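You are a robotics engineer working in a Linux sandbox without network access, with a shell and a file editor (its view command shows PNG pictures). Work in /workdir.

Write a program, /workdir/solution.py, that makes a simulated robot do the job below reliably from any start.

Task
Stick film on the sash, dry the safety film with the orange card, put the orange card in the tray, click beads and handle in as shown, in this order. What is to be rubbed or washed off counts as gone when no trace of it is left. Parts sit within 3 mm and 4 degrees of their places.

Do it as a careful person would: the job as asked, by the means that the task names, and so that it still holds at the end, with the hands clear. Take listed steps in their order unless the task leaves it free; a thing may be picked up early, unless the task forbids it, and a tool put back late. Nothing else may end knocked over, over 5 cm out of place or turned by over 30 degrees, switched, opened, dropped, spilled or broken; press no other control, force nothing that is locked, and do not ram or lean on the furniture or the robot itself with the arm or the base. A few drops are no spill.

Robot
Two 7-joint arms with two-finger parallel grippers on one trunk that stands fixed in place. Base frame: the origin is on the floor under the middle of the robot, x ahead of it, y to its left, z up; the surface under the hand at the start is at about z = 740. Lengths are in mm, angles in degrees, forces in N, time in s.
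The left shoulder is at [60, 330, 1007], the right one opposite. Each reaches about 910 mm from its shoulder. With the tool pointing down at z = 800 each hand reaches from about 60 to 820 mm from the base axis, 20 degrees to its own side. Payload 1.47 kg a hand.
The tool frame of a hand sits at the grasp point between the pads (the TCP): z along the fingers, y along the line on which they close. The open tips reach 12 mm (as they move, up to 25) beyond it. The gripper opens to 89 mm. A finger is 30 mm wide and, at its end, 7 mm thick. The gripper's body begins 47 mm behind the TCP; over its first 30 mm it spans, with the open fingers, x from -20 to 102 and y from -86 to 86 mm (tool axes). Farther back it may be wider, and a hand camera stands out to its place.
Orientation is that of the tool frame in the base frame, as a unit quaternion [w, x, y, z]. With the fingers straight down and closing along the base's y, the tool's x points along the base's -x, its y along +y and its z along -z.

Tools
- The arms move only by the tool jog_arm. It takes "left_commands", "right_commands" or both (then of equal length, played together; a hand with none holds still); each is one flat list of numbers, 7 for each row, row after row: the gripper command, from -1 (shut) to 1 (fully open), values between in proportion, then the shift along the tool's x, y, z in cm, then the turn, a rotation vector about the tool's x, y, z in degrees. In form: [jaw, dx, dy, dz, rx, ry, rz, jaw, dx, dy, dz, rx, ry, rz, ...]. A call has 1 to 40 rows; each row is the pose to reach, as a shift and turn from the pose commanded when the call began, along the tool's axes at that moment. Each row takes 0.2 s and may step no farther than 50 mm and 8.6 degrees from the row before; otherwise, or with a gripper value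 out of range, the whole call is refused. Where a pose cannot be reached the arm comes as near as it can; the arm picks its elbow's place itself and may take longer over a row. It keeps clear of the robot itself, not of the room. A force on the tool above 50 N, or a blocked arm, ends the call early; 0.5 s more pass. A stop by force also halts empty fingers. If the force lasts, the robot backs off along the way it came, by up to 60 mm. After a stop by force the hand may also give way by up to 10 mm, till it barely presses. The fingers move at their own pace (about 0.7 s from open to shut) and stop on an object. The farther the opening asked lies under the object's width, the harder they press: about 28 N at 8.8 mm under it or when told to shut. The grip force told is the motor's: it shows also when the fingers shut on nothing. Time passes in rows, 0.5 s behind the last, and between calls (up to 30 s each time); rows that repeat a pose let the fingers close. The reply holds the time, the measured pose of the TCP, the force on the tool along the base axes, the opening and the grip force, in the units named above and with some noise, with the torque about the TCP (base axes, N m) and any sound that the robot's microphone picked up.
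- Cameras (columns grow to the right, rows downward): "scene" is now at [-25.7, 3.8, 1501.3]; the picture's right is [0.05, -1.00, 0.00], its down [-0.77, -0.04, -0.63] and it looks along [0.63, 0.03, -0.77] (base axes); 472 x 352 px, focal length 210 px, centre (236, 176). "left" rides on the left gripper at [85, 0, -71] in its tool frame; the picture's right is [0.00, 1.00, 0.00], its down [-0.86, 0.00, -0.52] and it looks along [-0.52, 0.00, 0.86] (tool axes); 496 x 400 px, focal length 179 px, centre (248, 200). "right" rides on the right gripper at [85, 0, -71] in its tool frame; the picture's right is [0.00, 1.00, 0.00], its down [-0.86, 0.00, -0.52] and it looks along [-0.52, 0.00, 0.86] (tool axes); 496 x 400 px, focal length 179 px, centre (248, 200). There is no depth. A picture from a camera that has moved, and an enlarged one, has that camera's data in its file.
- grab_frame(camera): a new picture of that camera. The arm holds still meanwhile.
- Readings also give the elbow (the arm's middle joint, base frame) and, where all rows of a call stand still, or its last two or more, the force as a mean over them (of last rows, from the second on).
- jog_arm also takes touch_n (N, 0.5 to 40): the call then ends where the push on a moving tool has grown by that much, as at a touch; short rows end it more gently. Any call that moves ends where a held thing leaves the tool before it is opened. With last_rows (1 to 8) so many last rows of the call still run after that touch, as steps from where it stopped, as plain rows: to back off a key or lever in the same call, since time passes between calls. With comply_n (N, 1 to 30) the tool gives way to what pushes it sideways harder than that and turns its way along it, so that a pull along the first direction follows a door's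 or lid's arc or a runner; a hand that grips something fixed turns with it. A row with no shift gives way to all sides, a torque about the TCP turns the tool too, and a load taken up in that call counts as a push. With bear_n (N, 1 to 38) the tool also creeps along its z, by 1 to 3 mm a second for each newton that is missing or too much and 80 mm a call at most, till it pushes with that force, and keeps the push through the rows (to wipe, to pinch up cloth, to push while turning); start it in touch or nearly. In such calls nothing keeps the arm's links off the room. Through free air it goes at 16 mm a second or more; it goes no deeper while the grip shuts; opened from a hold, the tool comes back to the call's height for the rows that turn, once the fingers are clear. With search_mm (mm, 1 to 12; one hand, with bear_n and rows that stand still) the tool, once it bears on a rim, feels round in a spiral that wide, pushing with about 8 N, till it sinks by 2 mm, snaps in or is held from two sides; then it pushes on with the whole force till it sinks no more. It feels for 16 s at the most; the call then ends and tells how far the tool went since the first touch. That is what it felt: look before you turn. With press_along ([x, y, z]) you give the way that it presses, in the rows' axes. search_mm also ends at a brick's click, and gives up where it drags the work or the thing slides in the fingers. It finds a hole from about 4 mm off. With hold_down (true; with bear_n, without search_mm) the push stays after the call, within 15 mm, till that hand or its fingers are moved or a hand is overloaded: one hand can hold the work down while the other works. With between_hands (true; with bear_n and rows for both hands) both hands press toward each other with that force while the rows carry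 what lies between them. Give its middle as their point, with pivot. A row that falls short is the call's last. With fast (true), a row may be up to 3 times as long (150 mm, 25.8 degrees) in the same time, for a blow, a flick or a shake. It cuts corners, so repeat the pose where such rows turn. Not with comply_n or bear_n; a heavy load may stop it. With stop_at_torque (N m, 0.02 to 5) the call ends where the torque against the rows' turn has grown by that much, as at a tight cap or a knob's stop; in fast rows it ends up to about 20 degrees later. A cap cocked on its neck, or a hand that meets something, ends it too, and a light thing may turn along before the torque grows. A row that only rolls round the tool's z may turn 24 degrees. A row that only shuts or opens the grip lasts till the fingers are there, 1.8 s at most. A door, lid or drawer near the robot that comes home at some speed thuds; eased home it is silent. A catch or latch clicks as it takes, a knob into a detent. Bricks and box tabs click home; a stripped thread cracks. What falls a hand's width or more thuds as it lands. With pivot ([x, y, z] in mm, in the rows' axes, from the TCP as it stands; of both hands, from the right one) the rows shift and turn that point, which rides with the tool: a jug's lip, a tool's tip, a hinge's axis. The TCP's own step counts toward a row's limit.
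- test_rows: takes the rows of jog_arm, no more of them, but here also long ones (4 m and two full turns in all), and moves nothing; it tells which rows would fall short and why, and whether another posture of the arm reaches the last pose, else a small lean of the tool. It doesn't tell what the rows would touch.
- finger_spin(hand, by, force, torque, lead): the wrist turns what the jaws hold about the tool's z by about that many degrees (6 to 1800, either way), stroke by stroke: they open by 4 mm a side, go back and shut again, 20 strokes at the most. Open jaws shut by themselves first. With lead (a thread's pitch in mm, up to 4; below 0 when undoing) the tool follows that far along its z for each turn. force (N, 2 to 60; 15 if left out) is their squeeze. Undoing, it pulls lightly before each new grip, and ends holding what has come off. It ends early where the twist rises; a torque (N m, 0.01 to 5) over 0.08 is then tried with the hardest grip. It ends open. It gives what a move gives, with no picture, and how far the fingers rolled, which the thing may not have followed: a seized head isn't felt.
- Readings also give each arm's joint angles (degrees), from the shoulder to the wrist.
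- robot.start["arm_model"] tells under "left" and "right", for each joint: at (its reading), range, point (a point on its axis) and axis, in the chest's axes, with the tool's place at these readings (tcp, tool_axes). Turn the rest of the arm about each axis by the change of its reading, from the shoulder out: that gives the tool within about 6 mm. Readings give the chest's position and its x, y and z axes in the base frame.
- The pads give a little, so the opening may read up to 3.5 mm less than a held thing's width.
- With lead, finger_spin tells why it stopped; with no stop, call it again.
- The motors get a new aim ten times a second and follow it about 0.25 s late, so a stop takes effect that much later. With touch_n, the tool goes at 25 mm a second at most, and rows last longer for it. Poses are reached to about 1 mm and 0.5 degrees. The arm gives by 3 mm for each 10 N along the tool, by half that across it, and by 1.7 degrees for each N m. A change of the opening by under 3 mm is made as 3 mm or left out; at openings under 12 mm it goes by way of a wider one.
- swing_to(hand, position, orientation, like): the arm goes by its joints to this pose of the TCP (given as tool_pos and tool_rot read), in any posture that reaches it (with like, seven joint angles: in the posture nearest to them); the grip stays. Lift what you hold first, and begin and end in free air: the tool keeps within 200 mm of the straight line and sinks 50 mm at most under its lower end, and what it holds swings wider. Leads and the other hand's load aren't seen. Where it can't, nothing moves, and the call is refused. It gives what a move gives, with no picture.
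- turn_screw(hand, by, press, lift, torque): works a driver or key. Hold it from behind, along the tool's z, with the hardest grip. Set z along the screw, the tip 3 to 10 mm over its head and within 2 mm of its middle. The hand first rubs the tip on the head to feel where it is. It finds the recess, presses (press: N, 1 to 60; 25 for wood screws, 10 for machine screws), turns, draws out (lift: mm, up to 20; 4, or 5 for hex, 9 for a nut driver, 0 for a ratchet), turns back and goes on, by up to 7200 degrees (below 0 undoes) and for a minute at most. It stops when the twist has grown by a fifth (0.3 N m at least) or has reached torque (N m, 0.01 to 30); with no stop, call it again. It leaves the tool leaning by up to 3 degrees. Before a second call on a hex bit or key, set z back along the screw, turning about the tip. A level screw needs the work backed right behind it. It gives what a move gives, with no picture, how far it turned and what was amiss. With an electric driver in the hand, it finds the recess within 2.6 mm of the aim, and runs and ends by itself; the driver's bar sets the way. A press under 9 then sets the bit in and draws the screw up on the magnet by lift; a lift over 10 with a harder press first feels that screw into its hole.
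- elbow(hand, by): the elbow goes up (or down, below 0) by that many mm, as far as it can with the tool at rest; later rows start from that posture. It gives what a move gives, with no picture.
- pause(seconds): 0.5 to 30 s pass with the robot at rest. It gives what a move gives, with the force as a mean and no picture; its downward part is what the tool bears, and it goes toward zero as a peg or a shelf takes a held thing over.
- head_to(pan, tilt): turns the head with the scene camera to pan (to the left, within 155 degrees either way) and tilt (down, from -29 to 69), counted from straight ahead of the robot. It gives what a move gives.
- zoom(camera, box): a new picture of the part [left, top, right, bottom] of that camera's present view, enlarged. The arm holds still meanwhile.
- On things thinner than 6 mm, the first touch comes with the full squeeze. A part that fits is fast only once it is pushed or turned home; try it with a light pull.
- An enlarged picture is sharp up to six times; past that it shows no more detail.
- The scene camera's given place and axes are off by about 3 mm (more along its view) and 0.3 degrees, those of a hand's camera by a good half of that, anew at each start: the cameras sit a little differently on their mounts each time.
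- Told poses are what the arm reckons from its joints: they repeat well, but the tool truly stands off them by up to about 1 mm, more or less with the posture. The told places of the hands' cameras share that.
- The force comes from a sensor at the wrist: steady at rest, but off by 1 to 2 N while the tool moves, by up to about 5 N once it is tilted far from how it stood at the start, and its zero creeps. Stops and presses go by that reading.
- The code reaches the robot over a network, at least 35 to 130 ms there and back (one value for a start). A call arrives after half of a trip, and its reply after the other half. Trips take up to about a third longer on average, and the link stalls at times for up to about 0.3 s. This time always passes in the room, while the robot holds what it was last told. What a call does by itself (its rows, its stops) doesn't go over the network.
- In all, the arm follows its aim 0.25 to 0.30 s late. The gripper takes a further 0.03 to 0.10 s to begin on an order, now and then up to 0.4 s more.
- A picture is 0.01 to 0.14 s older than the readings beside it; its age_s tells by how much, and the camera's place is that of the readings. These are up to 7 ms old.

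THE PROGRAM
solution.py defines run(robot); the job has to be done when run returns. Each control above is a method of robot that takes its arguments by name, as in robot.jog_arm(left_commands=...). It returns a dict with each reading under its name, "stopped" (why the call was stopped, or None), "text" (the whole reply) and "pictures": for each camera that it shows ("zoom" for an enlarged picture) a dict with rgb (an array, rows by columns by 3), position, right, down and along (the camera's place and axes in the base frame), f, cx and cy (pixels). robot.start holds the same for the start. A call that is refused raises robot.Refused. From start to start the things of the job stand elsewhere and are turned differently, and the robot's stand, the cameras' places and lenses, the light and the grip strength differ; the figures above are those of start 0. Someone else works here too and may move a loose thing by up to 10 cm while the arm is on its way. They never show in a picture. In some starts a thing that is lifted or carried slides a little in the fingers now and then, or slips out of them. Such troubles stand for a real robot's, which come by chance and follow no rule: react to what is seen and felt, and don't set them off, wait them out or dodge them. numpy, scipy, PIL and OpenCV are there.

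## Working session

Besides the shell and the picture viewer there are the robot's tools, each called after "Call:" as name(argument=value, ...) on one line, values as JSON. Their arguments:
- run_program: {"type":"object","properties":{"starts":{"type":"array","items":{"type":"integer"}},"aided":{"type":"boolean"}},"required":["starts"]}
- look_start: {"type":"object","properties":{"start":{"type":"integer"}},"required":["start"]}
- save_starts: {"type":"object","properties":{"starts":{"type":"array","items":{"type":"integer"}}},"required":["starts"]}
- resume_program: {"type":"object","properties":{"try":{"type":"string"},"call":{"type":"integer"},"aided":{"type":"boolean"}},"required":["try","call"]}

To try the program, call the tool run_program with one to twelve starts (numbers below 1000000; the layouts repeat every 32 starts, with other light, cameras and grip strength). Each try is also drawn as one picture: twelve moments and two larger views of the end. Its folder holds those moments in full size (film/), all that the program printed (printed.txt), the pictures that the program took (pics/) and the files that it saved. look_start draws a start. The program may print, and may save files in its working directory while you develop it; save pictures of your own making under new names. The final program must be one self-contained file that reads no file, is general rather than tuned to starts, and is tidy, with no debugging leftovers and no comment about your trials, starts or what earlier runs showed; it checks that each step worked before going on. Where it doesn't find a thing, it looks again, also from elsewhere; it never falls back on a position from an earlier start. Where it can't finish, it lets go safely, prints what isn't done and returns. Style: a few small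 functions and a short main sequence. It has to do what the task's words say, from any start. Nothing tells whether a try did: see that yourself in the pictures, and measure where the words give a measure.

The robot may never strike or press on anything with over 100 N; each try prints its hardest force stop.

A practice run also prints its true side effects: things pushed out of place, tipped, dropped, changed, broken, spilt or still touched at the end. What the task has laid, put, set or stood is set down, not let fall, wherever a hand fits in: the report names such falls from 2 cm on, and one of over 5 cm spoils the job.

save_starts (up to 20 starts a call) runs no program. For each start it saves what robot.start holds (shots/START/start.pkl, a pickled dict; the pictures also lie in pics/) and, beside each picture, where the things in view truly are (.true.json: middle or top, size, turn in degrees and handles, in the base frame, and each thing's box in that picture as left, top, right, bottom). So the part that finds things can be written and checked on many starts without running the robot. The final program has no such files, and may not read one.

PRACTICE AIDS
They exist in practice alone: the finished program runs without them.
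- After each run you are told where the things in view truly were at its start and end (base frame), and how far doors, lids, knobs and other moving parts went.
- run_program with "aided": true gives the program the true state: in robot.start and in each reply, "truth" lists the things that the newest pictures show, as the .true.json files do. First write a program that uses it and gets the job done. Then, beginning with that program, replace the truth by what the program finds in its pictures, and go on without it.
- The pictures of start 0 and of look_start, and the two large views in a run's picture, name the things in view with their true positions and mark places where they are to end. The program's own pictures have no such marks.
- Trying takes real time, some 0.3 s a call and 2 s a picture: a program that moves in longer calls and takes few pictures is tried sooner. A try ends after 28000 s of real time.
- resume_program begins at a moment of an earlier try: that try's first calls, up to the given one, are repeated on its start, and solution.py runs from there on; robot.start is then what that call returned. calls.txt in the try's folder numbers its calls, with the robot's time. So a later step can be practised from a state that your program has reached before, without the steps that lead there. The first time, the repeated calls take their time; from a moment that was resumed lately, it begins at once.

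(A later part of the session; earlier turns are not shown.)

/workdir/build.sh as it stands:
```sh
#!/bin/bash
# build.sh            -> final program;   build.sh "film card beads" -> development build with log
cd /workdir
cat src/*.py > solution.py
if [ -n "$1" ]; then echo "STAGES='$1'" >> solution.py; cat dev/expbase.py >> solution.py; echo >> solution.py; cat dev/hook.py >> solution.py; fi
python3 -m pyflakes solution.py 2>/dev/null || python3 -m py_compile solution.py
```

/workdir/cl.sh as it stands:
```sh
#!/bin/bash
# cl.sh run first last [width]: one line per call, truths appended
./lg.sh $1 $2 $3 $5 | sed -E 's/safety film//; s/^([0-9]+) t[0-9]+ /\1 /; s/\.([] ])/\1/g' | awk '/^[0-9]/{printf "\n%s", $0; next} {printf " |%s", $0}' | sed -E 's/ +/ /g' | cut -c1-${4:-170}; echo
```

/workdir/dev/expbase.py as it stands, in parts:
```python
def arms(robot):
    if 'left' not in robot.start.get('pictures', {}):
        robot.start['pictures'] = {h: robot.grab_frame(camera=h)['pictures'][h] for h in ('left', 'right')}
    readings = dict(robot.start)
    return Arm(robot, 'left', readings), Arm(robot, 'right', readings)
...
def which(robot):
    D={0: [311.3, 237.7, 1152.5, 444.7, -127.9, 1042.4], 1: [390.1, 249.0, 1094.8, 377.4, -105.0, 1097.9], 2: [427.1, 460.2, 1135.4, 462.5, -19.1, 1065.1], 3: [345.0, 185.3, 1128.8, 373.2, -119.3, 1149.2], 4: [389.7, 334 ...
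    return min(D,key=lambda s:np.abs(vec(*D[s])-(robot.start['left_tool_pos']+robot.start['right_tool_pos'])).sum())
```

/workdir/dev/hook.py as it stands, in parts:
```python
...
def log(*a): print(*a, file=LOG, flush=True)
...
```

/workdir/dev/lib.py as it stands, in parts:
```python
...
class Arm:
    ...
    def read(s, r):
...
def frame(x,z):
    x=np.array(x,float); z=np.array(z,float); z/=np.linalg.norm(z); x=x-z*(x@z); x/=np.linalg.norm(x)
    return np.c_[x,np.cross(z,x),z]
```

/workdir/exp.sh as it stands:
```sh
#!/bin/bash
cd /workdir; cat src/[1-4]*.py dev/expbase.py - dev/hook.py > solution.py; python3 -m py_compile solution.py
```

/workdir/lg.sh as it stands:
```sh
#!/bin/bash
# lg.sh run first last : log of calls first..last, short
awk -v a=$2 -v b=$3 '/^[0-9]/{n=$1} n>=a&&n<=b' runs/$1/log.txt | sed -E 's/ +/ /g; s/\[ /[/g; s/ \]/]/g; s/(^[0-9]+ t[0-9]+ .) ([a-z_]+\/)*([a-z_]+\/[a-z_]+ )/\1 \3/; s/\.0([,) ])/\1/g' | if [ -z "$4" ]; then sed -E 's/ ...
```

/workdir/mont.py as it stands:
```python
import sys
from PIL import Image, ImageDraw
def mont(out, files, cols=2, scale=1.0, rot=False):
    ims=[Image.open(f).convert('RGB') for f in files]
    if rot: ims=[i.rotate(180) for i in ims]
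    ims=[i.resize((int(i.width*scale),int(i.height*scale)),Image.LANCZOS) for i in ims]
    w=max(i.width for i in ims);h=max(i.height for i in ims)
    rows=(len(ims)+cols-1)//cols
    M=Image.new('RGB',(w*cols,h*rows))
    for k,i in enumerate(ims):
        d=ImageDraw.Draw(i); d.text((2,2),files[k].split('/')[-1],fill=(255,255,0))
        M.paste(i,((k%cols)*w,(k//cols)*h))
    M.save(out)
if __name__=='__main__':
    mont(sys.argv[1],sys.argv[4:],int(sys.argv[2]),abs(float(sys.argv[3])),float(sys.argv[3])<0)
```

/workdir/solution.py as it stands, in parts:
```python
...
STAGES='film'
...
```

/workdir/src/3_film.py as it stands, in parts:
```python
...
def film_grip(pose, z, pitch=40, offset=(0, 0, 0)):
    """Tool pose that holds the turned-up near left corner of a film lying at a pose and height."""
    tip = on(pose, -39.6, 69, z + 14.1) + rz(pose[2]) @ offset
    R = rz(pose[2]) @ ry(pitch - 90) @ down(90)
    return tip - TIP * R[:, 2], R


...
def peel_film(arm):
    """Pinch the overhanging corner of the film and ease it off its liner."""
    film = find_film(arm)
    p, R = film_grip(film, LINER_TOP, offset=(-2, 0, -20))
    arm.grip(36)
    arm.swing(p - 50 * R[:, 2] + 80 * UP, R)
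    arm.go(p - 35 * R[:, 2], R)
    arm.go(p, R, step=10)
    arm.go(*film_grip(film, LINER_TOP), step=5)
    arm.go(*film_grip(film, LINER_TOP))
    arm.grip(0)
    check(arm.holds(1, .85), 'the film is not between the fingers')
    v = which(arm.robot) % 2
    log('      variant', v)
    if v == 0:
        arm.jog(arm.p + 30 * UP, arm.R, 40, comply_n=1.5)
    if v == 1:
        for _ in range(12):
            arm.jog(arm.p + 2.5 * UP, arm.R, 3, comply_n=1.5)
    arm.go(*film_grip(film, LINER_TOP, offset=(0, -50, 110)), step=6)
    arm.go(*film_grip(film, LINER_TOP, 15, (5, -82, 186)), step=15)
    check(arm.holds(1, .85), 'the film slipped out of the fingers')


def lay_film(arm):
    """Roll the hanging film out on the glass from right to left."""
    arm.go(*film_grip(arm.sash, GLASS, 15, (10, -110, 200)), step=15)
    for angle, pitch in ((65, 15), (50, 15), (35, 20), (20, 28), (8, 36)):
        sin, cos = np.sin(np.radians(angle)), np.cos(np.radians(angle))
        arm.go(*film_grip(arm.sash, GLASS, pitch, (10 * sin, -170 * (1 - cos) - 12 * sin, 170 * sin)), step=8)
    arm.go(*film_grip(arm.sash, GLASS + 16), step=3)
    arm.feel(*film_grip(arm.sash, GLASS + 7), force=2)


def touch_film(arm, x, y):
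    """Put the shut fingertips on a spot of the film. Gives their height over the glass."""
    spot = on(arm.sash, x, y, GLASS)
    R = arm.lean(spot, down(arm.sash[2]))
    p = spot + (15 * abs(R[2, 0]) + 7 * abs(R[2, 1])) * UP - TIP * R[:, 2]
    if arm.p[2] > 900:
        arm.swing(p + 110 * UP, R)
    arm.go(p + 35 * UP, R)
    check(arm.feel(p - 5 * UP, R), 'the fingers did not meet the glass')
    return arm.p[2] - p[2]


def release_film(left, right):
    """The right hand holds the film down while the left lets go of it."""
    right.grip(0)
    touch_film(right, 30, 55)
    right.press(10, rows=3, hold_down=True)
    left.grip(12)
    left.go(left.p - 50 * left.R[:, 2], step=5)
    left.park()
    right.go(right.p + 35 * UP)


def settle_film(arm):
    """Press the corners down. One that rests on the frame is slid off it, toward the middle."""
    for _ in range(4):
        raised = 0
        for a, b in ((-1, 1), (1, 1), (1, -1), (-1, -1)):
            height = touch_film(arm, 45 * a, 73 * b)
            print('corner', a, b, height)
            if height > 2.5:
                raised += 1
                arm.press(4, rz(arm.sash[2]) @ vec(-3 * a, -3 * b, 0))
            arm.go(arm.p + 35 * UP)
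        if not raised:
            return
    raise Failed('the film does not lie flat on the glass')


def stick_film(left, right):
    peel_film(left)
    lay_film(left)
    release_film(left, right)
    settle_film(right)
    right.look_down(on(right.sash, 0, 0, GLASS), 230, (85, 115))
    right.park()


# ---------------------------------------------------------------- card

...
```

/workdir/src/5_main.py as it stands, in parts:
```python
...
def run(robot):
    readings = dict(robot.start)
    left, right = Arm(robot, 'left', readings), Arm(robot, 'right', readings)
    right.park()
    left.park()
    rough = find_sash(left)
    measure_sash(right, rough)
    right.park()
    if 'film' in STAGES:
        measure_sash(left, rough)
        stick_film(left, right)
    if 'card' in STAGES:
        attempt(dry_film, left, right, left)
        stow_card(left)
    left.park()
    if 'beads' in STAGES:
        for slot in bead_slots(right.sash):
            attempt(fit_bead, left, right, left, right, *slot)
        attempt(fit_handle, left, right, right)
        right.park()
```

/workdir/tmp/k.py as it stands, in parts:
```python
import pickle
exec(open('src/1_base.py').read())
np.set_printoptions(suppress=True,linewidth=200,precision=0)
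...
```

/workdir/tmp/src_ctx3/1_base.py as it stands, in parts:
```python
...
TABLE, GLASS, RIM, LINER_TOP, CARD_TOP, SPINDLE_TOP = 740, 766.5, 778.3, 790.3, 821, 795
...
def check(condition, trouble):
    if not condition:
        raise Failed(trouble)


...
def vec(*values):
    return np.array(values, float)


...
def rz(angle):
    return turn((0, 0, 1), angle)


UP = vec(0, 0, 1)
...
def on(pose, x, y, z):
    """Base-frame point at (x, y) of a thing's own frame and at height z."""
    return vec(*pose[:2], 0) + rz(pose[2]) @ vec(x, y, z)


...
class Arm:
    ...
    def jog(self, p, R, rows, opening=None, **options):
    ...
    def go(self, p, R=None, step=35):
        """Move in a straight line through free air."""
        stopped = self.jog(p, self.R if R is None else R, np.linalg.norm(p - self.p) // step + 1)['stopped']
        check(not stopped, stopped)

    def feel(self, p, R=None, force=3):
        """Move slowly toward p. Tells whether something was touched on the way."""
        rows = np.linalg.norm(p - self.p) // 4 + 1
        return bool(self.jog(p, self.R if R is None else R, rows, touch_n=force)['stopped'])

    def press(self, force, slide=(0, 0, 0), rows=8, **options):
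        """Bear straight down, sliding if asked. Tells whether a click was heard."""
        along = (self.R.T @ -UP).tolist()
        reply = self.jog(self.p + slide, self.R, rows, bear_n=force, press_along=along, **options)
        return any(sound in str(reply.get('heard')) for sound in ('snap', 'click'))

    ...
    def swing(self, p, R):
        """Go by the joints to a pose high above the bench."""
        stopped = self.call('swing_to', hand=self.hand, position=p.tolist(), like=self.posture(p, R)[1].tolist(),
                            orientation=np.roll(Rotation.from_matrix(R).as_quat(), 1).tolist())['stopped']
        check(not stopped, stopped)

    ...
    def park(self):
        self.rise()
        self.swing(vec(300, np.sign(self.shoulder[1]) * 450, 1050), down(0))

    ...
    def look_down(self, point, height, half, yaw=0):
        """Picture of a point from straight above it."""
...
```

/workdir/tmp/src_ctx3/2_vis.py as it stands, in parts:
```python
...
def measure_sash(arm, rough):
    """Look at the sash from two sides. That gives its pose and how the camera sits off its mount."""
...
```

View /workdir/tmp/m.png

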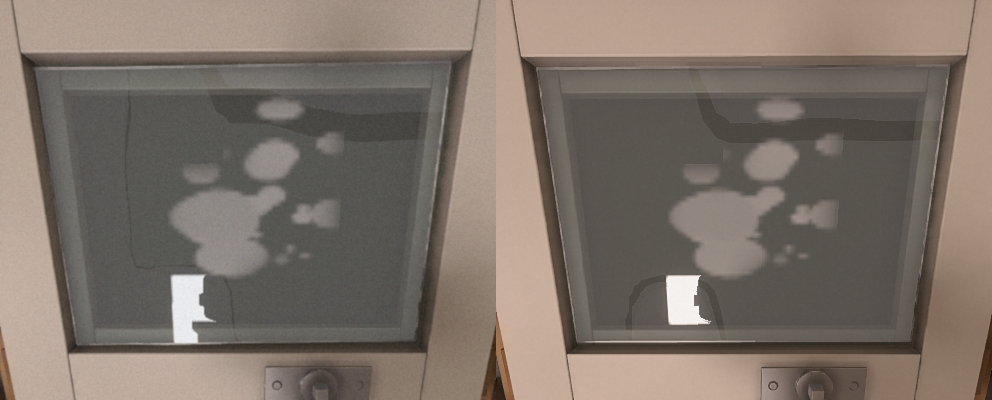

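```bash
cd /workdir && ./exp.sh <<'E'
def run(robot):
    left, arm = arms(robot)
    arm.sash = vec(639.3, -149.3, 0); arm.opening = 0
    log('h', touch_film(arm, -45, 73))
    for f in (8, 12, 16, 20):
        arm.press(f, rows=5)
    arm.go(arm.p + 35 * UP)
    log('h', touch_film(arm, -45, 73))
    arm.go(arm.p + 35 * UP)
    for f in (3, 6, 10):
        log('h', touch_film(arm, 0, 73))
        arm.press(f, vec(0, -4, 0))
        arm.go(arm.p + 35 * UP)
    for f in (3, 6, 10):
        log('h', touch_film(arm, 0, -73))
        arm.press(f, vec(0, 4, 0))
        arm.go(arm.p + 35 * UP)
E
```

```text
(no output)
```

Call:
resume_program(try="040_start15", call=76, aided=true)

```text
start 15: the program ran to its end; ended at 183 s after 36 calls; force stops 0; side effects: none; picture: runs/041_start15/film.png
truly, at the start (base frame, mm): safety film middle [694.0, 160.0, 790.0], turned -90.0 degrees; orange card middle [513.0, 85.0, 785.0], turned -90.0 degrees; tray top [552.0, 271.0, 744.0], turned -64.0 degrees; long bead middle [533.0, -589.0, 745.0], turned -143.0 degrees; short bead middle [481.0, -401.0, 745.0], turned 155.0 degrees; long bead middle [641.0, -377.0, 745.0], turned 154.0 degrees; short bead middle [768.0, -576.0, 745.0], turned -152.0 degrees; sash handle middle [654.0, -474.0, 749.0], turned -160.0 degrees; small sash middle [640.0, -150.0, 773.0], turned -90.0 degrees; drip tray middle [552.0, 271.0, 751.0], turned -64.0 degrees
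truly, at the end (base frame, mm): safety film middle [639.0, -148.0, 768.0], turned -89.0 degrees; orange card middle [513.0, 85.0, 785.0], turned -90.0 degrees; tray top [552.0, 271.0, 744.0], turned -64.0 degrees; long bead middle [533.0, -589.0, 745.0], turned -143.0 degrees; short bead middle [481.0, -401.0, 745.0], turned 155.0 degrees; long bead middle [641.0, -377.0, 745.0], turned 154.0 degrees; short bead middle [768.0, -576.0, 745.0], turned -152.0 degrees; sash handle middle [654.0, -474.0, 749.0], turned -160.0 degrees; small sash middle [640.0, -149.0, 773.0], turned -90.0 degrees; sash leaflet middle [918.0, -173.0, 873.0], turned -96.0 degrees; drip tray middle [552.0, 271.0, 751.0], turned -64.0 degrees
```

```bash
cd /workdir && ./cl.sh 041_start15 0 60 | grep -v "/go " 
```

```text
2 r touch_film/feel {'t': 3} [595 -76.3 795.4] F [0 0 0] gap 0 TOUCH | T (639, -148, 770) -89 0 (766, 773) rel [44 72 25] |h 4.899999999999977
3 r press {'b': 8} [595.2 -76.4 794.5] F [-2 -2 8] gap 0 | T (639, -148, 769) -89 0 (766, 772) rel [44 72 25]
4 r press {'b': 12} [595 -76.1 793.9] F [-4 -3 12] gap 0 
5 r press {'b': 16} [595.2 -76.1 792.9] F [-5 -2 15] gap 0 | T (639, -148, 769) -89 0 (766, 771) rel [44 72 23]
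6 r press {'b': 20} [595.2 -76 792.4] F [-8 -4 19] gap 0 | T (639, -148, 768) -89 0 (766, 771) rel [44 72 24]
7 r go [593.9 -77 813.8] F [0 0 -1] gap 0 | T (639, -148, 768) -89 0 (766, 770) rel [45 71 46] | SHORT 13.7 mm 0.3 deg
9 r touch_film/feel {'t': 3} [594.2 -76.4 792.5] F [0 0 1] gap 0 TOUCH |h 2.0
10 r go [594.2 -76.7 827.8] F [0 0 0] gap 0 
12 r touch_film/feel {'t': 3} [639.5 -76.7 792.6] F [0 0 1] gap 0 TOUCH |h 2.1000000000000227
13 r press {'b': 3} [640.1 -79.2 792] F [1 1 2] gap 0 
14 r go [639.2 -80 825.4] F [0 0 0] gap 0 
16 r touch_film/feel {'t': 3} [639.1 -76.2 791.7] F [0 0 1] gap 0 TOUCH |h 1.2000000000000455
17 r press {'b': 6} [639.7 -76.4 791] F [-1 3 5] gap 0 
18 r go [639.6 -79.5 821.7] F [0 0 0] gap 0 | SHORT 5.3 mm 0.5 deg
20 r touch_film/feel {'t': 3} [639.3 -76.9 791.3] F [0 0 0] gap 0 TOUCH |h 0.7999999999999545
21 r press {'b': 10} [639.3 -77 791.2] F [-1 3 8] gap 0 
22 r go [638.5 -80.6 818.4] F [0 0 0] gap 0 | SHORT 8.6 mm 0.4 deg
24 r touch_film/feel {'t': 3} [639.4 -222.6 791.1] F [0 0 0] gap 0 TOUCH |h 0.6000000000000227
25 r press {'b': 3} [640 -220.5 791] F [-1 -2 3] gap 0 
26 r go [639.4 -219.4 824.2] F [0 0 0] gap 0 
28 r touch_film/feel {'t': 3} [639.1 -221.8 791.3] F [0 0 0] gap 0 TOUCH |h 0.7999999999999545
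29 r press {'b': 6} [640.1 -221.2 791.2] F [-3 -3 7] gap 0 
30 r go [638.6 -218.2 822.3] F [0 0 0] gap 0 | SHORT 5.1 mm 0.3 deg
32 r touch_film/feel {'t': 3} [639 -222.4 791.2] F [0 0 0] gap 0 TOUCH |h 0.7000000000000455
33 r press {'b': 10} [640 -221.3 791.3] F [-4 -4 10] gap 0 
34 r go [638.9 -218.3 819.8] F [0 0 0] gap 0 | SHORT 7.2 mm 0.3 deg
```

```bash
cd /workdir && python3 - <<'E'
s=open('src/3_film.py').read()
a=s.index("    v = which(arm.robot)"); b=s.index("    arm.go(*film_grip(film, LINER_TOP, offset=(0, -50, 110))")
s=s[:a]+"    check(not arm.jog(arm.p + 30 * UP, arm.R, 40, comply_n=1.5)['stopped'], 'the film does not come off its liner')\n"+s[b:]
a=s.index('def lay_film'); b=s.index('def touch_film')
s=s[:a]+'''def lay_film(arm):
    """Roll the hanging film out on the glass from right to left."""
    place = vec(*on(arm.sash, -.3, -1.5, 0)[:2], arm.sash[2] - .3)
    arm.go(*film_grip(place, GLASS, 15, (10, -110, 200)), step=15)
    for angle, pitch in ((65, 15), (50, 15), (35, 20), (20, 28), (8, 36)):
        sin, cos = np.sin(np.radians(angle)), np.cos(np.radians(angle))
        arm.go(*film_grip(place, GLASS, pitch, (10 * sin, -170 * (1 - cos) - 12 * sin, 170 * sin)), step=8)
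    arm.go(*film_grip(place, GLASS + 16), step=3)
    arm.feel(*film_grip(place, GLASS + 7), force=2)


'''+s[b:]
s=s.replace('''    touch_film(right, 30, 55)
    right.press(10, rows=3, hold_down=True)
''','''    touch_film(right, 45, 73)
    right.press(6, rows=3)
''')
a=s.index('def settle_film'); b=s.index('# ---------------------------------------------------------------- card')
s=s[:a]+'''def settle_film(arm):
    """Press the corners down, harder where one is caught on the frame."""
    for a, b in ((-1, 1), (-1, -1), (1, -1), (1, 1)):
        for _ in range(4):
            height = touch_film(arm, 45 * a, 73 * b)
            log('      corner', a, b, height)
            if height > 3:
                arm.press(20, rz(arm.sash[2]) @ vec(-3 * a, -3 * b, 0), rows=15)
            arm.go(arm.p + 35 * UP)
            if height <= 3:
                break
        check(height <= 3, 'the film does not lie flat on the glass')


def stick_film(left, right):
    peel_film(left)
    lay_film(left)
    right.look_down(on(right.sash, 20, -10, GLASS), 260, (85, 115), 90)
    release_film(left, right)
    settle_film(right)
    right.look_down(on(right.sash, 0, 0, GLASS), 230, (85, 115))
    right.park()


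'''+s[b:]
s=s.replace("    if arm.p[2] > 900:\n        arm.swing(p + 110 * UP, R)","    if arm.p[2] > 900:\n        arm.swing(p + 130 * UP, R)")
open('src/3_film.py','w').write(s)

s=open('src/1_base.py').read()
s=s.replace('''        """Move in a straight line through free air."""
        stopped = self.jog(p, self.R if R is None else R, np.linalg.norm(p - self.p) // step + 1)['stopped']
        check(not stopped, stopped)
''','''        """Move in a straight line through free air."""
        R = self.R if R is None else R
        for _ in range(3):
            stopped = self.jog(p, R, np.linalg.norm(p - self.p) // step + 1)['stopped']
            check(not stopped, stopped)
            if np.linalg.norm(p - self.p) < 3:
                return
        check(np.linalg.norm(p - self.p) < 15, f'the {self.hand} arm falls short')
''')
open('src/1_base.py','w').write(s)
m=open('src/5_main.py').read()
m=m.replace("""    if 'film' in STAGES:
        measure_sash(left, rough)
""","""    measure_sash(left, rough)
    if 'film' in STAGES:
""")
open('src/5_main.py','w').write(m)
E
./build.sh "film card beads"; ./cl.sh 026_start0 50 66 | cut -c1-140
```

```text
50 r seat_bead/swing [620 -97.2 905.5] F [-0.2 -0.4 0.3] gap 10.8 
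51 r seat_bead/go [647.9 -85.1 837] F [-0.1 -0.3 0.2] gap 10.8 
52 r seat_bead/feel {'touch_n': 3} [647.8 -85.9 816.2] F [-0.2 -0.5 0.3] gap 10.8 
53 r seat_bead/feel {'touch_n': 3} [646.7 -105 816.7] F [0.1 -0.2 0.1] gap 10.8 stopped in row 7 (right hand): the force on the tool changed
54 r seat_bead/go [647.4 -101.4 807.1] F [-0.2 -0.1 0.2] gap 10.8 
55 r seat_bead/feel {'touch_n': 3} [653.9 -101.4 806.6] F [0 0.5 0.3] gap 10.8 stopped in row 2 (right hand): the force on the tool changed 
56 r seat_bead/feel {'touch_n': 3} [654 -101.3 806.5] F [-0.1 -0.1 0.6] gap 10.8 stopped in row 3 (right hand): the force on the tool change
57 r seat_bead/press {'bear_n': 26} [654.8 -100.7 805.1] F [-12.3 -4.9 24.2] gap 10.8 snap 
58 r fit_bead/grip [654.7 -100.8 805] F [0 -0.3 0.2] gap 19.9 
59 r rise/go [653.8 -101.1 818.8] F [0.1 -0.3 -0.2] gap 19.9 
60 r rise/go [653.1 -101.3 909.9] F [-0.2 -0.9 0] gap 19.9 
61 r look_down/swing [481.4 -400 1072.6] F [-0.3 0.3 0.6] gap 19.9 
62 r look_down/go [481.7 -399.8 1072.5] F [0.5 0.2 0.5] gap 19.9 
63 fit_bead/pick/survey/look_down/picture TRUTH [('', [644, 210, 790.0], -90, 0, [790, 791.0]), ('orange card', [463, 135, 785.0], -90, 5, [
64 r look_down/swing [631.7 -368.7 1072.1] F [0.1 -0.2 0.4] gap 19.9 
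65 r look_down/go [631.7 -369.9 1073.5] F [-0.3 -0.1 0.4] gap 19.9 
66 fit_bead/pick/survey/look_down/picture TRUTH [('', [644, 210, 790.0], -90, 0, [790, 791.0]), ('orange card', [463, 135, 785.0], -90, 5, [
```

Call:
run_program(starts=[1,3,6,9], aided=true)

```text
start 1: the program ran to its end; ended at 539 s after 339 calls; force stops 0; side effects: none; picture: runs/042_start1/film.png
truly, at the start (base frame, mm): safety film middle [644.0, 210.0, 790.0], turned -90.0 degrees; orange card middle [463.0, 135.0, 785.0], turned -90.0 degrees; tray top [458.0, 302.0, 744.0], turned -87.0 degrees; long bead middle [491.0, -311.0, 745.0], turned -4.0 degrees; short bead middle [538.0, -455.0, 745.0], turned -3.0 degrees; long bead middle [738.0, -444.0, 750.0], turned -94.0 degrees; short bead middle [439.0, -118.0, 745.0], turned -1.0 degrees; sash handle middle [788.0, -418.0, 749.0], turned 104.0 degrees; drip tray middle [458.0, 302.0, 751.0], turned -87.0 degrees; small sash middle [590.0, -100.0, 773.0], turned -90.0 degrees
truly, at the end (base frame, mm): safety film middle [590.0, -99.0, 767.0], turned -90.0 degrees; orange card middle [460.0, 279.0, 747.0], turned -177.0 degrees; tray top [458.0, 302.0, 744.0], turned -87.0 degrees; long bead middle [654.0, -99.0, 777.0], turned -90.0 degrees; short bead middle [590.0, -5.0, 777.0], turned -90.0 degrees; long bead middle [525.0, -99.0, 777.0], turned 90.0 degrees; short bead middle [590.0, -193.0, 777.0], turned -90.0 degrees; sash handle middle [501.0, -97.0, 794.0], turned -89.0 degrees; drip tray middle [458.0, 302.0, 751.0], turned -87.0 degrees

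start 3: the program ran to its end; ended at 539 s after 363 calls; force stops 0; side effects: none; picture: runs/042_start3/film.png
truly, at the start (base frame, mm): safety film middle [594.0, 160.0, 790.0], turned -90.0 degrees; orange card middle [413.0, 85.0, 785.0], turned -90.0 degrees; tray top [434.0, 233.0, 744.0], turned -89.0 degrees; long bead middle [592.0, -570.0, 745.0], turned 17.0 degrees; short bead middle [380.0, -224.0, 745.0], turned 164.0 degrees; long bead middle [678.0, -411.0, 745.0], turned 67.0 degrees; short bead middle [590.0, -411.0, 745.0], turned 8.0 degrees; sash handle middle [497.0, -393.0, 749.0], turned -44.0 degrees; drip tray middle [434.0, 233.0, 751.0], turned -89.0 degrees; small sash middle [540.0, -150.0, 773.0], turned -90.0 degrees
truly, at the end (base frame, mm): safety film middle [538.0, -152.0, 767.0], turned -90.0 degrees; orange card middle [433.0, 209.0, 747.0], turned -179.0 degrees; tray top [434.0, 233.0, 744.0], turned -89.0 degrees; long bead middle [604.0, -150.0, 777.0], turned -90.0 degrees; short bead middle [540.0, -245.0, 777.0], turned 90.0 degrees; long bead middle [476.0, -150.0, 777.0], turned -90.0 degrees; short bead middle [540.0, -56.0, 777.0], turned -90.0 degrees; sash handle middle [478.0, -368.0, 749.0], turned -164.0 degrees; drip tray middle [434.0, 233.0, 751.0], turned -89.0 degrees
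FAILED 508.7 stopped (right hand): the held thing left the tool; the commanded pose is now the measured one
FAILED 520.3 the handle is no longer where it was seen
FAILED 532.6 the handle is no longer where it was seen
GAVE UP gave up

start 6: the program ran to its end; ended at 137 s after 79 calls; force stops 0; side effects: none; picture: runs/042_start6/film.png
truly, at the start (base frame, mm): safety film middle [644.0, 310.0, 790.0], turned -90.0 degrees; orange card middle [463.0, 235.0, 785.0], turned -90.0 degrees; tray top [524.0, 433.0, 744.0], turned -84.0 degrees; long bead middle [557.0, -244.0, 745.0], turned 159.0 degrees; short bead middle [626.0, -430.0, 745.0], turned 71.0 degrees; long bead middle [698.0, -353.0, 745.0], turned -170.0 degrees; short bead middle [759.0, -135.0, 745.0], turned 174.0 degrees; sash handle middle [437.0, 2.0, 749.0], turned -76.0 degrees; small sash middle [590.0, 0.0, 773.0], turned -90.0 degrees; drip tray middle [524.0, 433.0, 751.0], turned -84.0 degrees
truly, at the end (base frame, mm): safety film middle [589.0, 1.0, 772.0], turned -91.0 degrees; orange card middle [463.0, 235.0, 785.0], turned -90.0 degrees; tray top [524.0, 433.0, 744.0], turned -84.0 degrees; long bead middle [557.0, -244.0, 745.0], turned 159.0 degrees; short bead middle [626.0, -430.0, 745.0], turned 71.0 degrees; long bead middle [698.0, -353.0, 745.0], turned -170.0 degrees; short bead middle [759.0, -135.0, 745.0], turned 174.0 degrees; sash handle middle [437.0, 2.0, 749.0], turned -76.0 degrees; small sash middle [590.0, 0.0, 773.0], turned -90.0 degrees; sash leaflet middle [918.0, 7.0, 873.0], turned -91.0 degrees; drip tray middle [524.0, 433.0, 751.0], turned -84.0 degrees
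GAVE UP the film does not lie flat on the glass

start 9: the program ran to its end; ended at 95 s after 54 calls; force stops 0; side effects: sash film is still touched; picture: runs/042_start9/film.png
truly, at the start (base frame, mm): safety film middle [694.0, 310.0, 790.0], turned -90.0 degrees; orange card middle [513.0, 235.0, 785.0], turned -90.0 degrees; tray top [521.0, 414.0, 744.0], turned -102.0 degrees; long bead middle [560.0, -447.0, 745.0], turned -78.0 degrees; short bead middle [799.0, -334.0, 745.0], turned -170.0 degrees; long bead middle [674.0, -205.0, 745.0], turned -175.0 degrees; short bead middle [705.0, -311.0, 745.0], turned -143.0 degrees; sash handle middle [479.0, -224.0, 749.0], turned -102.0 degrees; drip tray middle [521.0, 414.0, 751.0], turned -102.0 degrees; small sash middle [640.0, 0.0, 773.0], turned -90.0 degrees
truly, at the end (base frame, mm): safety film middle [639.0, 1.0, 777.0], turned -89.0 degrees; orange card middle [513.0, 235.0, 785.0], turned -90.0 degrees; tray top [521.0, 414.0, 744.0], turned -102.0 degrees; long bead middle [560.0, -447.0, 745.0], turned -78.0 degrees; short bead middle [799.0, -334.0, 745.0], turned -170.0 degrees; long bead middle [674.0, -205.0, 745.0], turned -175.0 degrees; short bead middle [705.0, -311.0, 745.0], turned -143.0 degrees; sash handle middle [479.0, -224.0, 749.0], turned -102.0 degrees; small sash middle [640.0, 0.0, 773.0], turned -90.0 degrees; sash leaflet middle [924.0, -18.0, 873.0], turned -89.0 degrees; drip tray middle [521.0, 414.0, 751.0], turned -102.0 degrees; frame primer tub middle [1060.0, 300.0, 785.0], turned -78.0 degrees
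GAVE UP swing_to was refused: it found no way there; nothing moved
```

```bash
cd /workdir && ./cl.sh 042_start6 30 80 | grep -v "touch_film/go\|settle_film/go\|rise" | cut -c1-165; echo; ./cl.sh 042_start3 30 56 | grep -v "touch_film/go\|settle_film/go\|rise"| cut -c1-165
```

```text
30 l peel_film/grip [585.9 379.8 820.4] F [2 0 2] gap 0.3 | T (644, 310, 805) -90 0 (790, 819) rel [-70 25 55]
31 l stick_film/peel_film [590.3 370.7 848.7] F [0 -2 -1] gap 0.3 | T (644, 309, 821) -90 25 (790, 852) rel [-65 27 50]
32 l peel_film/go [586 328.8 930.2] F [0 1 0] gap 0.3 | T (619, 279, 856) -115 53 (783, 929) rel [-50 -35 73]
33 l peel_film/go [584.8 298.5 996.9] F [-1 0 0] gap 0.3 | T (647, 272, 931) -97 63 (865, 996) rel [-27 -48 77]
34 l lay_film/go [538.1 -42.2 986.9] F [0 0 1] gap 0.3 | T (599, -72, 921) -98 60 (855, 986) rel [-30 -47 76]
35 l lay_film/go [536.8 -40.6 940.4] F [0 0 1] gap 0.3 | T (598, -70, 875) -97 60 (810, 940) rel [-29 -47 76]
36 l lay_film/go [534.6 -1.6 917.9] F [0 0 1] gap 0.3 | T (596, -31, 852) -98 60 (786, 917) rel [-29 -48 76]
37 l lay_film/go [533.1 30.6 885.7] F [0 0 1] gap 0.3 | T (591, -16, 826) -99 52 (766, 885) rel [-47 -37 75]
38 l lay_film/go [533.1 53.5 850] F [0 0 1] gap 0.3 | T (589, -8, 808) -96 39 (766, 849) rel [-61 -11 69]
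39 l lay_film/go [532.1 64.6 818.4] F [0 0 1] gap 0.3 | T (589, -3, 792) -94 25 (766, 817) rel [-68 12 62]
40 l lay_film/go [533 68 813] F [0 0 1] gap 0.3 | T (589, 0, 789) -92 14 (766, 812) rel [-68 18 58]
41 l lay_film/feel {'t': 2} [531.8 68.8 802] F [0 0 1] gap 0.3 | T (589, 0, 784) -90 5 (766, 801) rel [-69 23 55]
42 r look_down/swing [609.3 -79.8 939.4] F [0 0 0] gap 88.7 
43 r look_down/go [609.1 -78.1 939.5] F [0 0 0] gap 88.7 
44 r look_down/picture [609.1 -78.1 939.5] F [0 0 0] gap 88.7 
45 r release_film/grip [609.1 -78 939.5] F [0 0 0] gap 0 
46 r touch_film/swing [633.4 72 920.4] F [0 0 0] gap 0 
48 r touch_film/feel {'t': 3} [634.7 72.1 791.6] F [0 0 1] gap 0 TOUCH
49 r release_film/press {'b': 6} [634.8 72.2 791.5] F [-1 -2 7] gap 0 
50 l release_film/grip [531.7 68.9 802.2] F [0 0 1] gap 11.9 | T (589, 0, 781) -90 6 (766, 796) rel [-69 21 57]
51 l release_film/go [493.6 69 834] F [0 1 0] gap 11.9 | T (587, 1, 776) -92 8 (766, 785) rel [-68 16 109]
54 l park/swing [299 450.1 1050] F [0 0 0] gap 11.9 
55 r release_film/go [634.2 72.2 821.1] F [-1 0 0] gap 0 | T (589, 1, 773) -91 0 (766, 779) rel [-46 72 46]
56 r release_film/go [634.9 72.6 827.2] F [0 0 0] gap 0 
58 r touch_film/feel {'t': 3} [544.7 72.6 791] F [-1 -1 0] gap 0 TOUCH | corner -1 1 0.5
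61 r touch_film/feel {'t': 3} [544.4 -73.7 800.6] F [0 0 1] gap 0 TOUCH | corner -1 -1 10.100000000000023
62 r settle_film/press {'b': 20} [550.5 -71.2 797.8] F [-5 -6 20] gap 0 | T (589, 1, 772) -91 0 (766, 778) rel [38 -72 26]
66 r touch_film/feel {'t': 3} [544.7 -73.4 799.8] F [0 0 1] gap 0 TOUCH | corner -1 -1 9.299999999999955
67 r settle_film/press {'b': 20} [549.9 -70.6 797.7] F [-6 -6 20] gap 0 | T (589, 1, 772) -91 0 (766, 777) rel [40 -71 26]
71 r touch_film/feel {'t': 3} [544.4 -73.7 799.8] F [0 0 1] gap 0 TOUCH | corner -1 -1 9.299999999999955
72 r settle_film/press {'b': 20} [549.6 -71.2 797.7] F [-5 -6 20] gap 0 
76 r touch_film/feel {'t': 3} [544.6 -73.4 799.9] F [0 0 1] gap 0 TOUCH | corner -1 -1 9.399999999999977
77 r settle_film/press {'b': 20} [549.4 -71 798] F [-6 -6 20] gap 0 



30 l peel_film/grip [535.3 229 820.3] F [1 0 2] gap 0.4 | T (594, 160, 805) -90 0 (790, 819) rel [-69 26 55]
31 l stick_film/peel_film [539.5 224.2 848.6] F [0 -2 -1] gap 0.4 | T (594, 159, 816) -90 16 (782, 850) rel [-67 20 58]
32 l peel_film/go [535.7 179.2 930.5] F [0 0 0] gap 0.4 | T (566, 128, 856) -118 54 (782, 930) rel [-51 -37 71]
33 l peel_film/go [535.9 147.7 996.6] F [0 0 0] gap 0.4 | T (597, 120, 931) -100 61 (864, 997) rel [-28 -48 76]
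34 l lay_film/go [485.1 -193.5 985.9] F [0 0 0] gap 0.4 | T (544, -225, 919) -102 59 (853, 986) rel [-31 -49 74]
35 l lay_film/go [485.1 -192.1 941.6] F [0 0 0] gap 0.4 | T (545, -222, 875) -102 59 (808, 942) rel [-30 -49 75]
36 l lay_film/go [483.5 -152 916.6] F [0 0 0] gap 0.4 | T (543, -181, 850) -103 60 (783, 917) rel [-29 -49 75]
37 l lay_film/go [482.8 -120.3 887.3] F [0 0 0] gap 0.4 | T (537, -170, 827) -104 53 (766, 887) rel [-49 -38 72]
38 l lay_film/go [481.8 -96.9 849.4] F [0 0 0] gap 0.4 | T (533, -159, 808) -105 44 (766, 849) rel [-62 -13 65]
39 l lay_film/go [481.4 -85.7 818.3] F [0 0 0] gap 0.4 | T (540, -154, 792) -94 25 (766, 818) rel [-68 14 63]
40 l lay_film/go [481.7 -83.4 812.6] F [0 0 0] gap 0.4 | T (540, -152, 789) -92 15 (766, 812) rel [-68 20 60]
41 l lay_film/feel {'t': 2} [479.9 -82.2 801.9] F [0 0 0] gap 0.4 | T (539, -152, 784) -90 5 (766, 801) rel [-70 24 57]
42 r look_down/swing [559.3 -229.1 939.2] F [0 0 0] gap 88.8 | T (539, -151, 784) -90 6 (766, 802) rel [45 -20 168]
43 r look_down/go [560.6 -230.1 939.7] F [0 0 0] gap 88.8 | T (539, -152, 784) -90 6 (766, 801) rel [43 -22 169]
44 r look_down/picture [560.6 -230.1 939.7] F [0 0 0] gap 88.8 
45 r release_film/grip [560.3 -230 939.5] F [0 0 0] gap 0 | T (539, -152, 784) -90 6 (766, 802) rel [43 -21 169]
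46 r touch_film/swing [584.4 -77.6 920.2] F [0 0 0] gap 0 
48 r touch_film/feel {'t': 3} [584.9 -77.5 791.1] F [0 0 1] gap 0 TOUCH | T (539, -152, 784) -90 7 (766, 801) rel [-46 74 7]
49 r release_film/press {'b': 6} [585.2 -77.3 790.9] F [-3 -2 7] gap 0 
50 l release_film/grip [480.1 -81.9 802.4] F [0 0 0] gap 12 | T (539, -151, 781) -90 7 (766, 796) rel [-69 21 59]
51 l release_film/go [441.6 -81.5 834] F [0 0 0] gap 12 | T (539, -151, 767) -90 0 (766, 768) rel [-69 11 118]
54 l park/swing [299.6 449.8 1050.2] F [0 0 0] gap 12 
55 r release_film/go [584.6 -77.8 822] F [0 0 0] gap 0 
56 r release_film/go [586 -77.1 825.4] F [0 0 0] gap 0 
```

```bash
cd /workdir && for s in 1 3 6; do ls runs/042_start$s/pics/*zoom.png | sed -n 7p; done; python3 mont.py tmp/m.png 2 1.3 $(for s in 1 3 6; do ls runs/042_start$s/pics/*zoom.png | sed -n 7p; done) $(ls runs/042_start3/pics/*zoom.png | tail -1)
```

```text
runs/042_start1/pics/055_zoom.png
runs/042_start3/pics/055_zoom.png
runs/042_start6/pics/055_zoom.png
```

View /workdir/tmp/m.png

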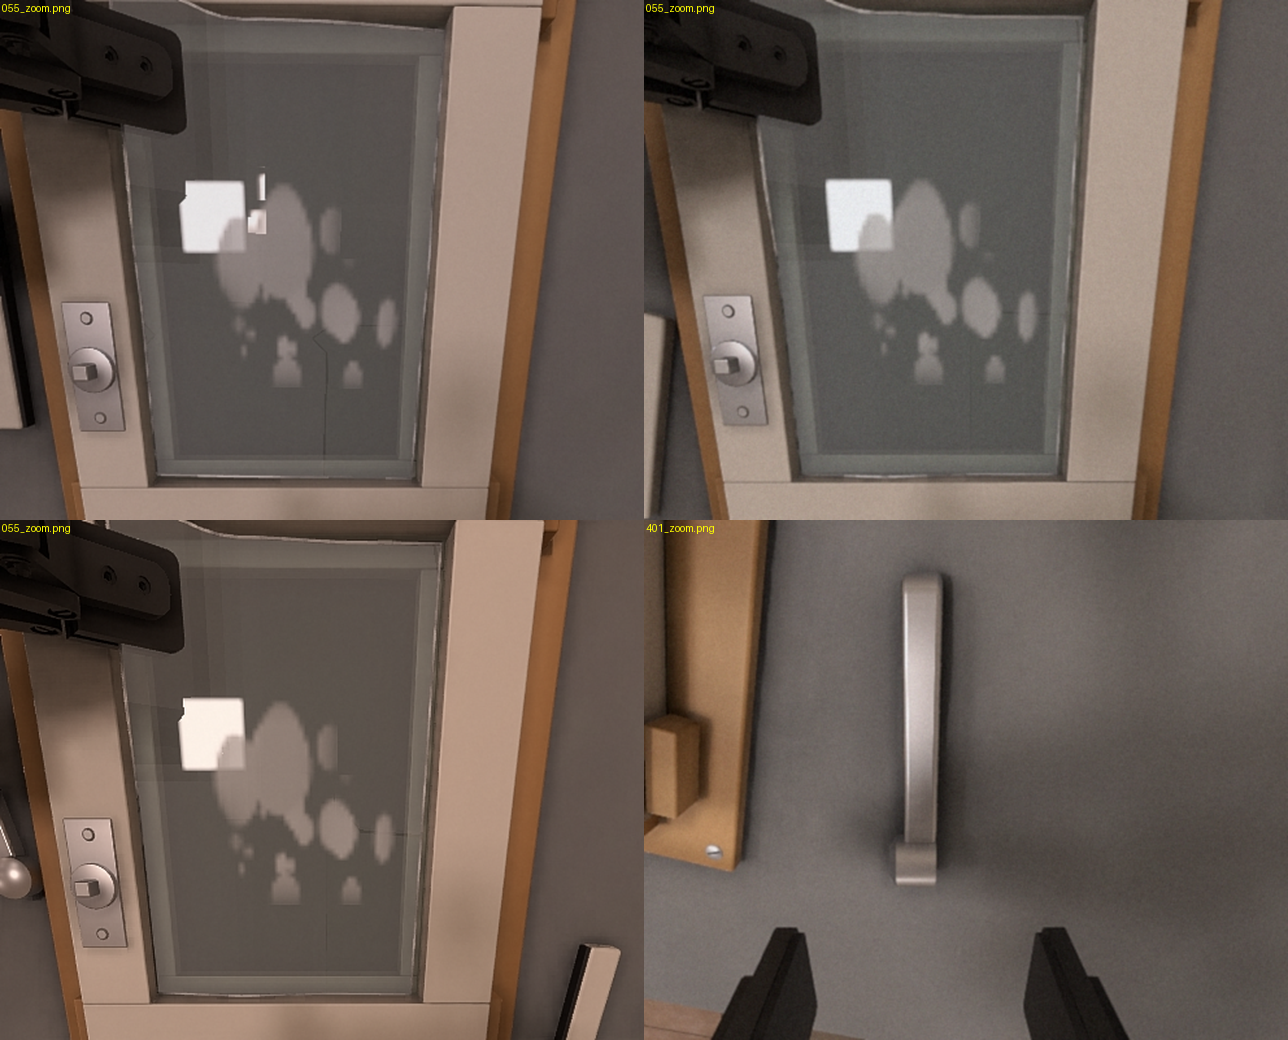

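```bash
cd /workdir && ./cl.sh 042_start3 322 362 200 | cut -c1-200; grep -h "T sash handle" runs/042_start3/log.txt | cut -c1-100
```

```text
322 r look_down/picture [432.7 -450.8 1073.6] F [0 -1 0] gap 20 | match 0.84 [526.3 -423.2 316] 754.4
323 r hover/grip [432.7 -450.7 1073.6] F [0 -1 0] gap 60 
324 r hover/swing [526.4 -423.7 898] F [0 -2 0] gap 60 
325 r hover/go [526 -423.1 833.6] F [0 -1 0] gap 60 
326 r hover/picture [526 -423.1 833.6] F [0 -1 0] gap 60 | match 0.89 [525.8 -423.7 315] 754.4 | refine [526.35 -422.96 316.65] 1.0
327 r pick/grip [525.6 -423.1 833.1] F [0 -1 0] gap 30 
328 r pick/go [526.9 -422.6 792.7] F [0 -1 0] gap 30 
329 r pick/feel {'t': 3} [526.1 -423.4 767.8] F [0 -1 0] gap 30 
330 r pick/grip [526.2 -423.4 767.9] F [0 -1 0] gap 20.8 | T sash handle (496, -393, 749) -44 0 (740, 758) rel [-43 -2 19]
331 r rise/go [525.9 -422.9 798.1] F [0 -1 -1] gap 20.8 | T sash handle (496, -393, 779) -44 0 (770, 788) rel [-42 -1 19]
332 r rise/go [526.1 -422.9 909.6] F [0 -1 -1] gap 20.8 | T sash handle (496, -393, 891) -44 0 (882, 900) rel [-42 -1 19]
333 r fit_handle/swing [512.7 -324.6 912.1] F [0 2 1] gap 0 thud stopped (right hand): the held thing left the tool; the commanded pose is now the measured one | T sash handle (478, -368, 749) -164 90
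334 r free_hands/grip [513.5 -330.4 912.3] F [0 -2 0] gap 8 
335 r park/swing [300 -450 1049.3] F [0 -2 0] gap 8 
336 l free_hands/grip [299.9 449.9 1050.3] F [0 0 0] gap 52 
337 l park/swing [299.9 449.9 1050.3] F [0 0 0] gap 52 
338 r look_down/swing [431.8 -451.8 1072.9] F [0 -1 0] gap 8 
339 r look_down/go [431.9 -451.5 1072.4] F [0 -1 0] gap 8 
340 r look_down/picture [431.9 -451.5 1072.4] F [0 -1 0] gap 8 | match 0.77 [438.3 -381.2 196] 754.4
341 r hover/grip [431.9 -450.3 1072.3] F [0 -2 0] gap 60 
342 r hover/swing [438.3 -381.3 897.8] F [0 -1 0] gap 60 
343 r hover/go [438.2 -381.9 833.4] F [0 -2 1] gap 60 
344 r hover/picture [438.2 -381.9 833.4] F [0 -2 1] gap 60 | match 0.55 [436.3 -381.7 193] 754.4
345 r free_hands/grip [437.8 -381.8 833.2] F [0 -2 0] gap 68 
346 r rise/go [437.9 -381.6 863.3] F [0 -2 0] gap 68 
347 r rise/go [438.2 -381.7 909.9] F [0 -2 0] gap 68 
348 r park/swing [299.4 -450.2 1050] F [0 -2 0] gap 68 
349 l free_hands/grip [300 449.7 1050.3] F [0 0 1] gap 60 
350 l park/swing [300 449.7 1050.3] F [0 0 1] gap 60 
351 r look_down/swing [431.9 -450.7 1073.1] F [0 -1 0] gap 68 
352 r look_down/go [431.7 -452.2 1073.1] F [0 -2 0] gap 68 
353 r look_down/picture [431.7 -452.2 1073.1] F [0 -2 0] gap 68 | match 0.76 [438.3 -381.2 196] 754.4
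354 r hover/grip [431.7 -451.9 1072.1] F [0 -1 0] gap 60 
355 r hover/swing [438.4 -381 898.1] F [0 -2 0] gap 60 
356 r hover/go [438.1 -381.9 832.6] F [0 -2 0] gap 60 
357 r hover/picture [438.1 -381.9 832.6] F [0 -2 0] gap 60 | match 0.54 [436.3 -381.7 193] 754.4
358 r free_hands/grip [438.2 -381.8 832.8] F [0 -1 0] gap 68 
359 r rise/go [437.3 -381.6 862.5] F [0 -2 0] gap 68 
360 r rise/go [437.9 -382 910.6] F [0 -1 0] gap 68 
361 r park/swing [299.8 -450.2 1049.9] F [0 -1 0] gap 68 
362 l free_hands/grip [300 449.6 1050.3] F [0 0 1] gap 68 

      T sash handle (497.0, -393.0, 749.0) -44.0 0 (740.0, 758.0) rel [197. -56. 302.]
      T sash handle (496.0, -393.0, 749.0) -44.0 0 (740.0, 758.0) rel [-43.  -2.  19.]
      T sash handle (496.0, -393.0, 779.0) -44.0 0 (770.0, 788.0) rel [-42.  -1.  19.]
      T sash handle (496.0, -393.0, 891.0) -44.0 0 (882.0, 900.0) rel [-42.  -1.  19.]
      T sash handle (478.0, -368.0, 749.0) -164.0 90 (736.0, 761.0) rel [ 22.  53. 162.]
```

```bash
cd /workdir && ./cl.sh 042_start1 62 135 175 | grep -v "look_down\|rise" ; grep -c SHORT runs/042_start1/log.txt runs/042_start3/log.txt
```

```text
62 r touch_film/go [635.4 -171.4 825.8] F [0 0 0] gap 0 
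63 r touch_film/feel {'t': 3} [634.9 -172.3 790.9] F [0 0 0] gap 0 TOUCH | corner 1 -1 0.39999999999997726
64 r settle_film/go [634.7 -172.2 825.5] F [0 0 0] gap 0 
65 r touch_film/go [635.3 -27 827] F [0 0 0] gap 0 
66 r touch_film/feel {'t': 3} [635 -25.5 791] F [0 0 1] gap 0 TOUCH | corner 1 1 0.5
67 r settle_film/go [634.6 -25.5 825.7] F [0 0 0] gap 0 
73 r park/swing [299.9 -449.7 1049.8] F [0 0 0] gap 0 
80 l take_card/grip [391.9 135.2 961.9] F [0 0 0] gap 30 
81 l take_card/swing [475.6 136.3 927.1] F [0 0 0] gap 30 
82 l take_card/go [469.3 135.2 853.1] F [0 0 0] gap 30 
83 l take_card/feel {'t': 3} [465.8 136.1 818.3] F [0 0 0] gap 30 
84 l take_card/grip [465.8 136 818.3] F [0 0 0] gap 7.4 
85 l take_card/go [475 136.8 927.2] F [0 0 -1] gap 7.4 | T orange card (472, 136, 894) -90 5 (857, 930) rel [-1 -0 33]
86 l wipe/swing [606.4 -99.7 929.4] F [0 0 -1] gap 7.4 | T orange card (605, -114, 899) -180 25 (864, 933) rel [-1 0 34]
87 l wipe/go [606.2 -159.1 854.4] F [0 0 -1] gap 7.4 | T orange card (605, -173, 824) -180 25 (789, 859) rel [-1 -0 33]
88 l wipe/feel {'t': 3} [606.3 -159.3 830.2] F [0 0 0] gap 7.4 TOUCH | T orange card (605, -174, 800) 180 25 (766, 834) rel [-1 0 34]
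89 l wipe/press {'b': 6} [606.9 9.3 828.8] F [0 -2 5] gap 8.2 | T orange card (606, -6, 799) 180 28 (765, 833) rel [-1 1 33]
90 l wipe/go [605.6 10 852.3] F [0 0 0] gap 8.2 | T orange card (605, -5, 822) 180 27 (788, 857) rel [-0 1 34]
91 l wipe/go [606.9 8.7 859.6] F [0 0 -1] gap 7.4 | T orange card (606, -7, 830) 180 27 (796, 864) rel [-1 1 33]
92 l wipe/go [577.6 -157.8 854] F [0 0 -1] gap 7.4 | T orange card (577, -173, 824) -180 27 (790, 858) rel [-1 1 34]
93 l wipe/feel {'t': 3} [575.5 -160.6 829.9] F [0 0 0] gap 7.4 TOUCH | T orange card (574, -176, 800) 180 27 (765, 834) rel [-2 1 34]
94 l wipe/press {'b': 6} [575.2 8.2 828.9] F [0 -2 5] gap 8.2 | T orange card (574, -8, 799) 180 28 (765, 833) rel [-1 2 34]
95 l wipe/go [574.3 9.5 854.7] F [0 0 0] gap 8.2 | T orange card (573, -6, 825) 180 27 (790, 859) rel [-1 1 33]
96 l wipe/go [575.3 8.1 858.9] F [0 0 0] gap 8.2 | T orange card (575, -7, 829) 180 27 (795, 863) rel [-0 1 33]
108 l stow_card/swing [459.2 309.6 910.1] F [0 0 0] gap 7.4 | T orange card (459, 284, 888) -177 49 (861, 915) rel [-2 1 34]
109 l stow_card/go [458.8 309.6 835.3] F [-1 0 -1] gap 7.4 | T orange card (459, 284, 813) -177 48 (786, 840) rel [-1 1 34]
110 l stow_card/picture [458.8 309.6 835.3] F [-1 0 -1] gap 7.4 
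111 l stow_card/feel {'t': 2} [459.7 309.1 790.4] F [0 0 0] gap 7.4 TOUCH | T orange card (460, 284, 768) -177 49 (742, 795) rel [-1 -0 34]
112 l stow_card/grip [459.7 309.2 790.3] F [0 0 0] gap 25.7 | T orange card (460, 286, 764) -177 57 (741, 787) rel [-1 -4 35]
113 l stow_card/go [458.2 312.5 786.5] F [0 0 0] gap 25.7 | T orange card (459, 283, 759) -177 66 (741, 778) rel [-1 5 40]
114 l stow_card/go [458.4 321.1 780.2] F [0 0 0] gap 25.7 | T orange card (460, 279, 747) -177 87 (741, 753) rel [-1 20 50]
115 l stow_card/go [458.4 328.8 776.4] F [-1 0 0] gap 25.7 
116 l stow_card/go [457.8 336.6 775.8] F [0 0 0] gap 25.7 
124 l park/swing [299.7 450.3 1050.1] F [0 0 0] gap 25.7 
128 r hover/grip [481.7 -398.3 1072.9] F [0 -1 0] gap 60.5 
129 r hover/swing [491.1 -308.3 896] F [0 0 1] gap 60.5 
130 r hover/go [490.8 -309.4 831] F [0 0 1] gap 60.5 
131 r hover/picture [490.8 -309.4 831] F [0 0 1] gap 60.5 | match 0.87 [490.6 -310.8 175] 750 | match 0.71 [487.6 -310.8 176] 759 | refine [490.46 -311.32 175.6] 1.0
132 r pick/grip [490.6 -309.4 831.1] F [0 0 0] gap 29.2 
133 r pick/go [491.1 -310.7 791.3] F [0 0 0] gap 29.2 
134 r pick/feel {'t': 3} [490.1 -311.4 765.8] F [0 0 0] gap 29.2 
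135 r pick/grip [490 -311.4 765.7] F [0 0 0] gap 19.9 | T long bead (491, -311, 746) -5 90 (740, 751) rel [1 -1 20]

runs/042_start1/log.txt:0
runs/042_start3/log.txt:0
```

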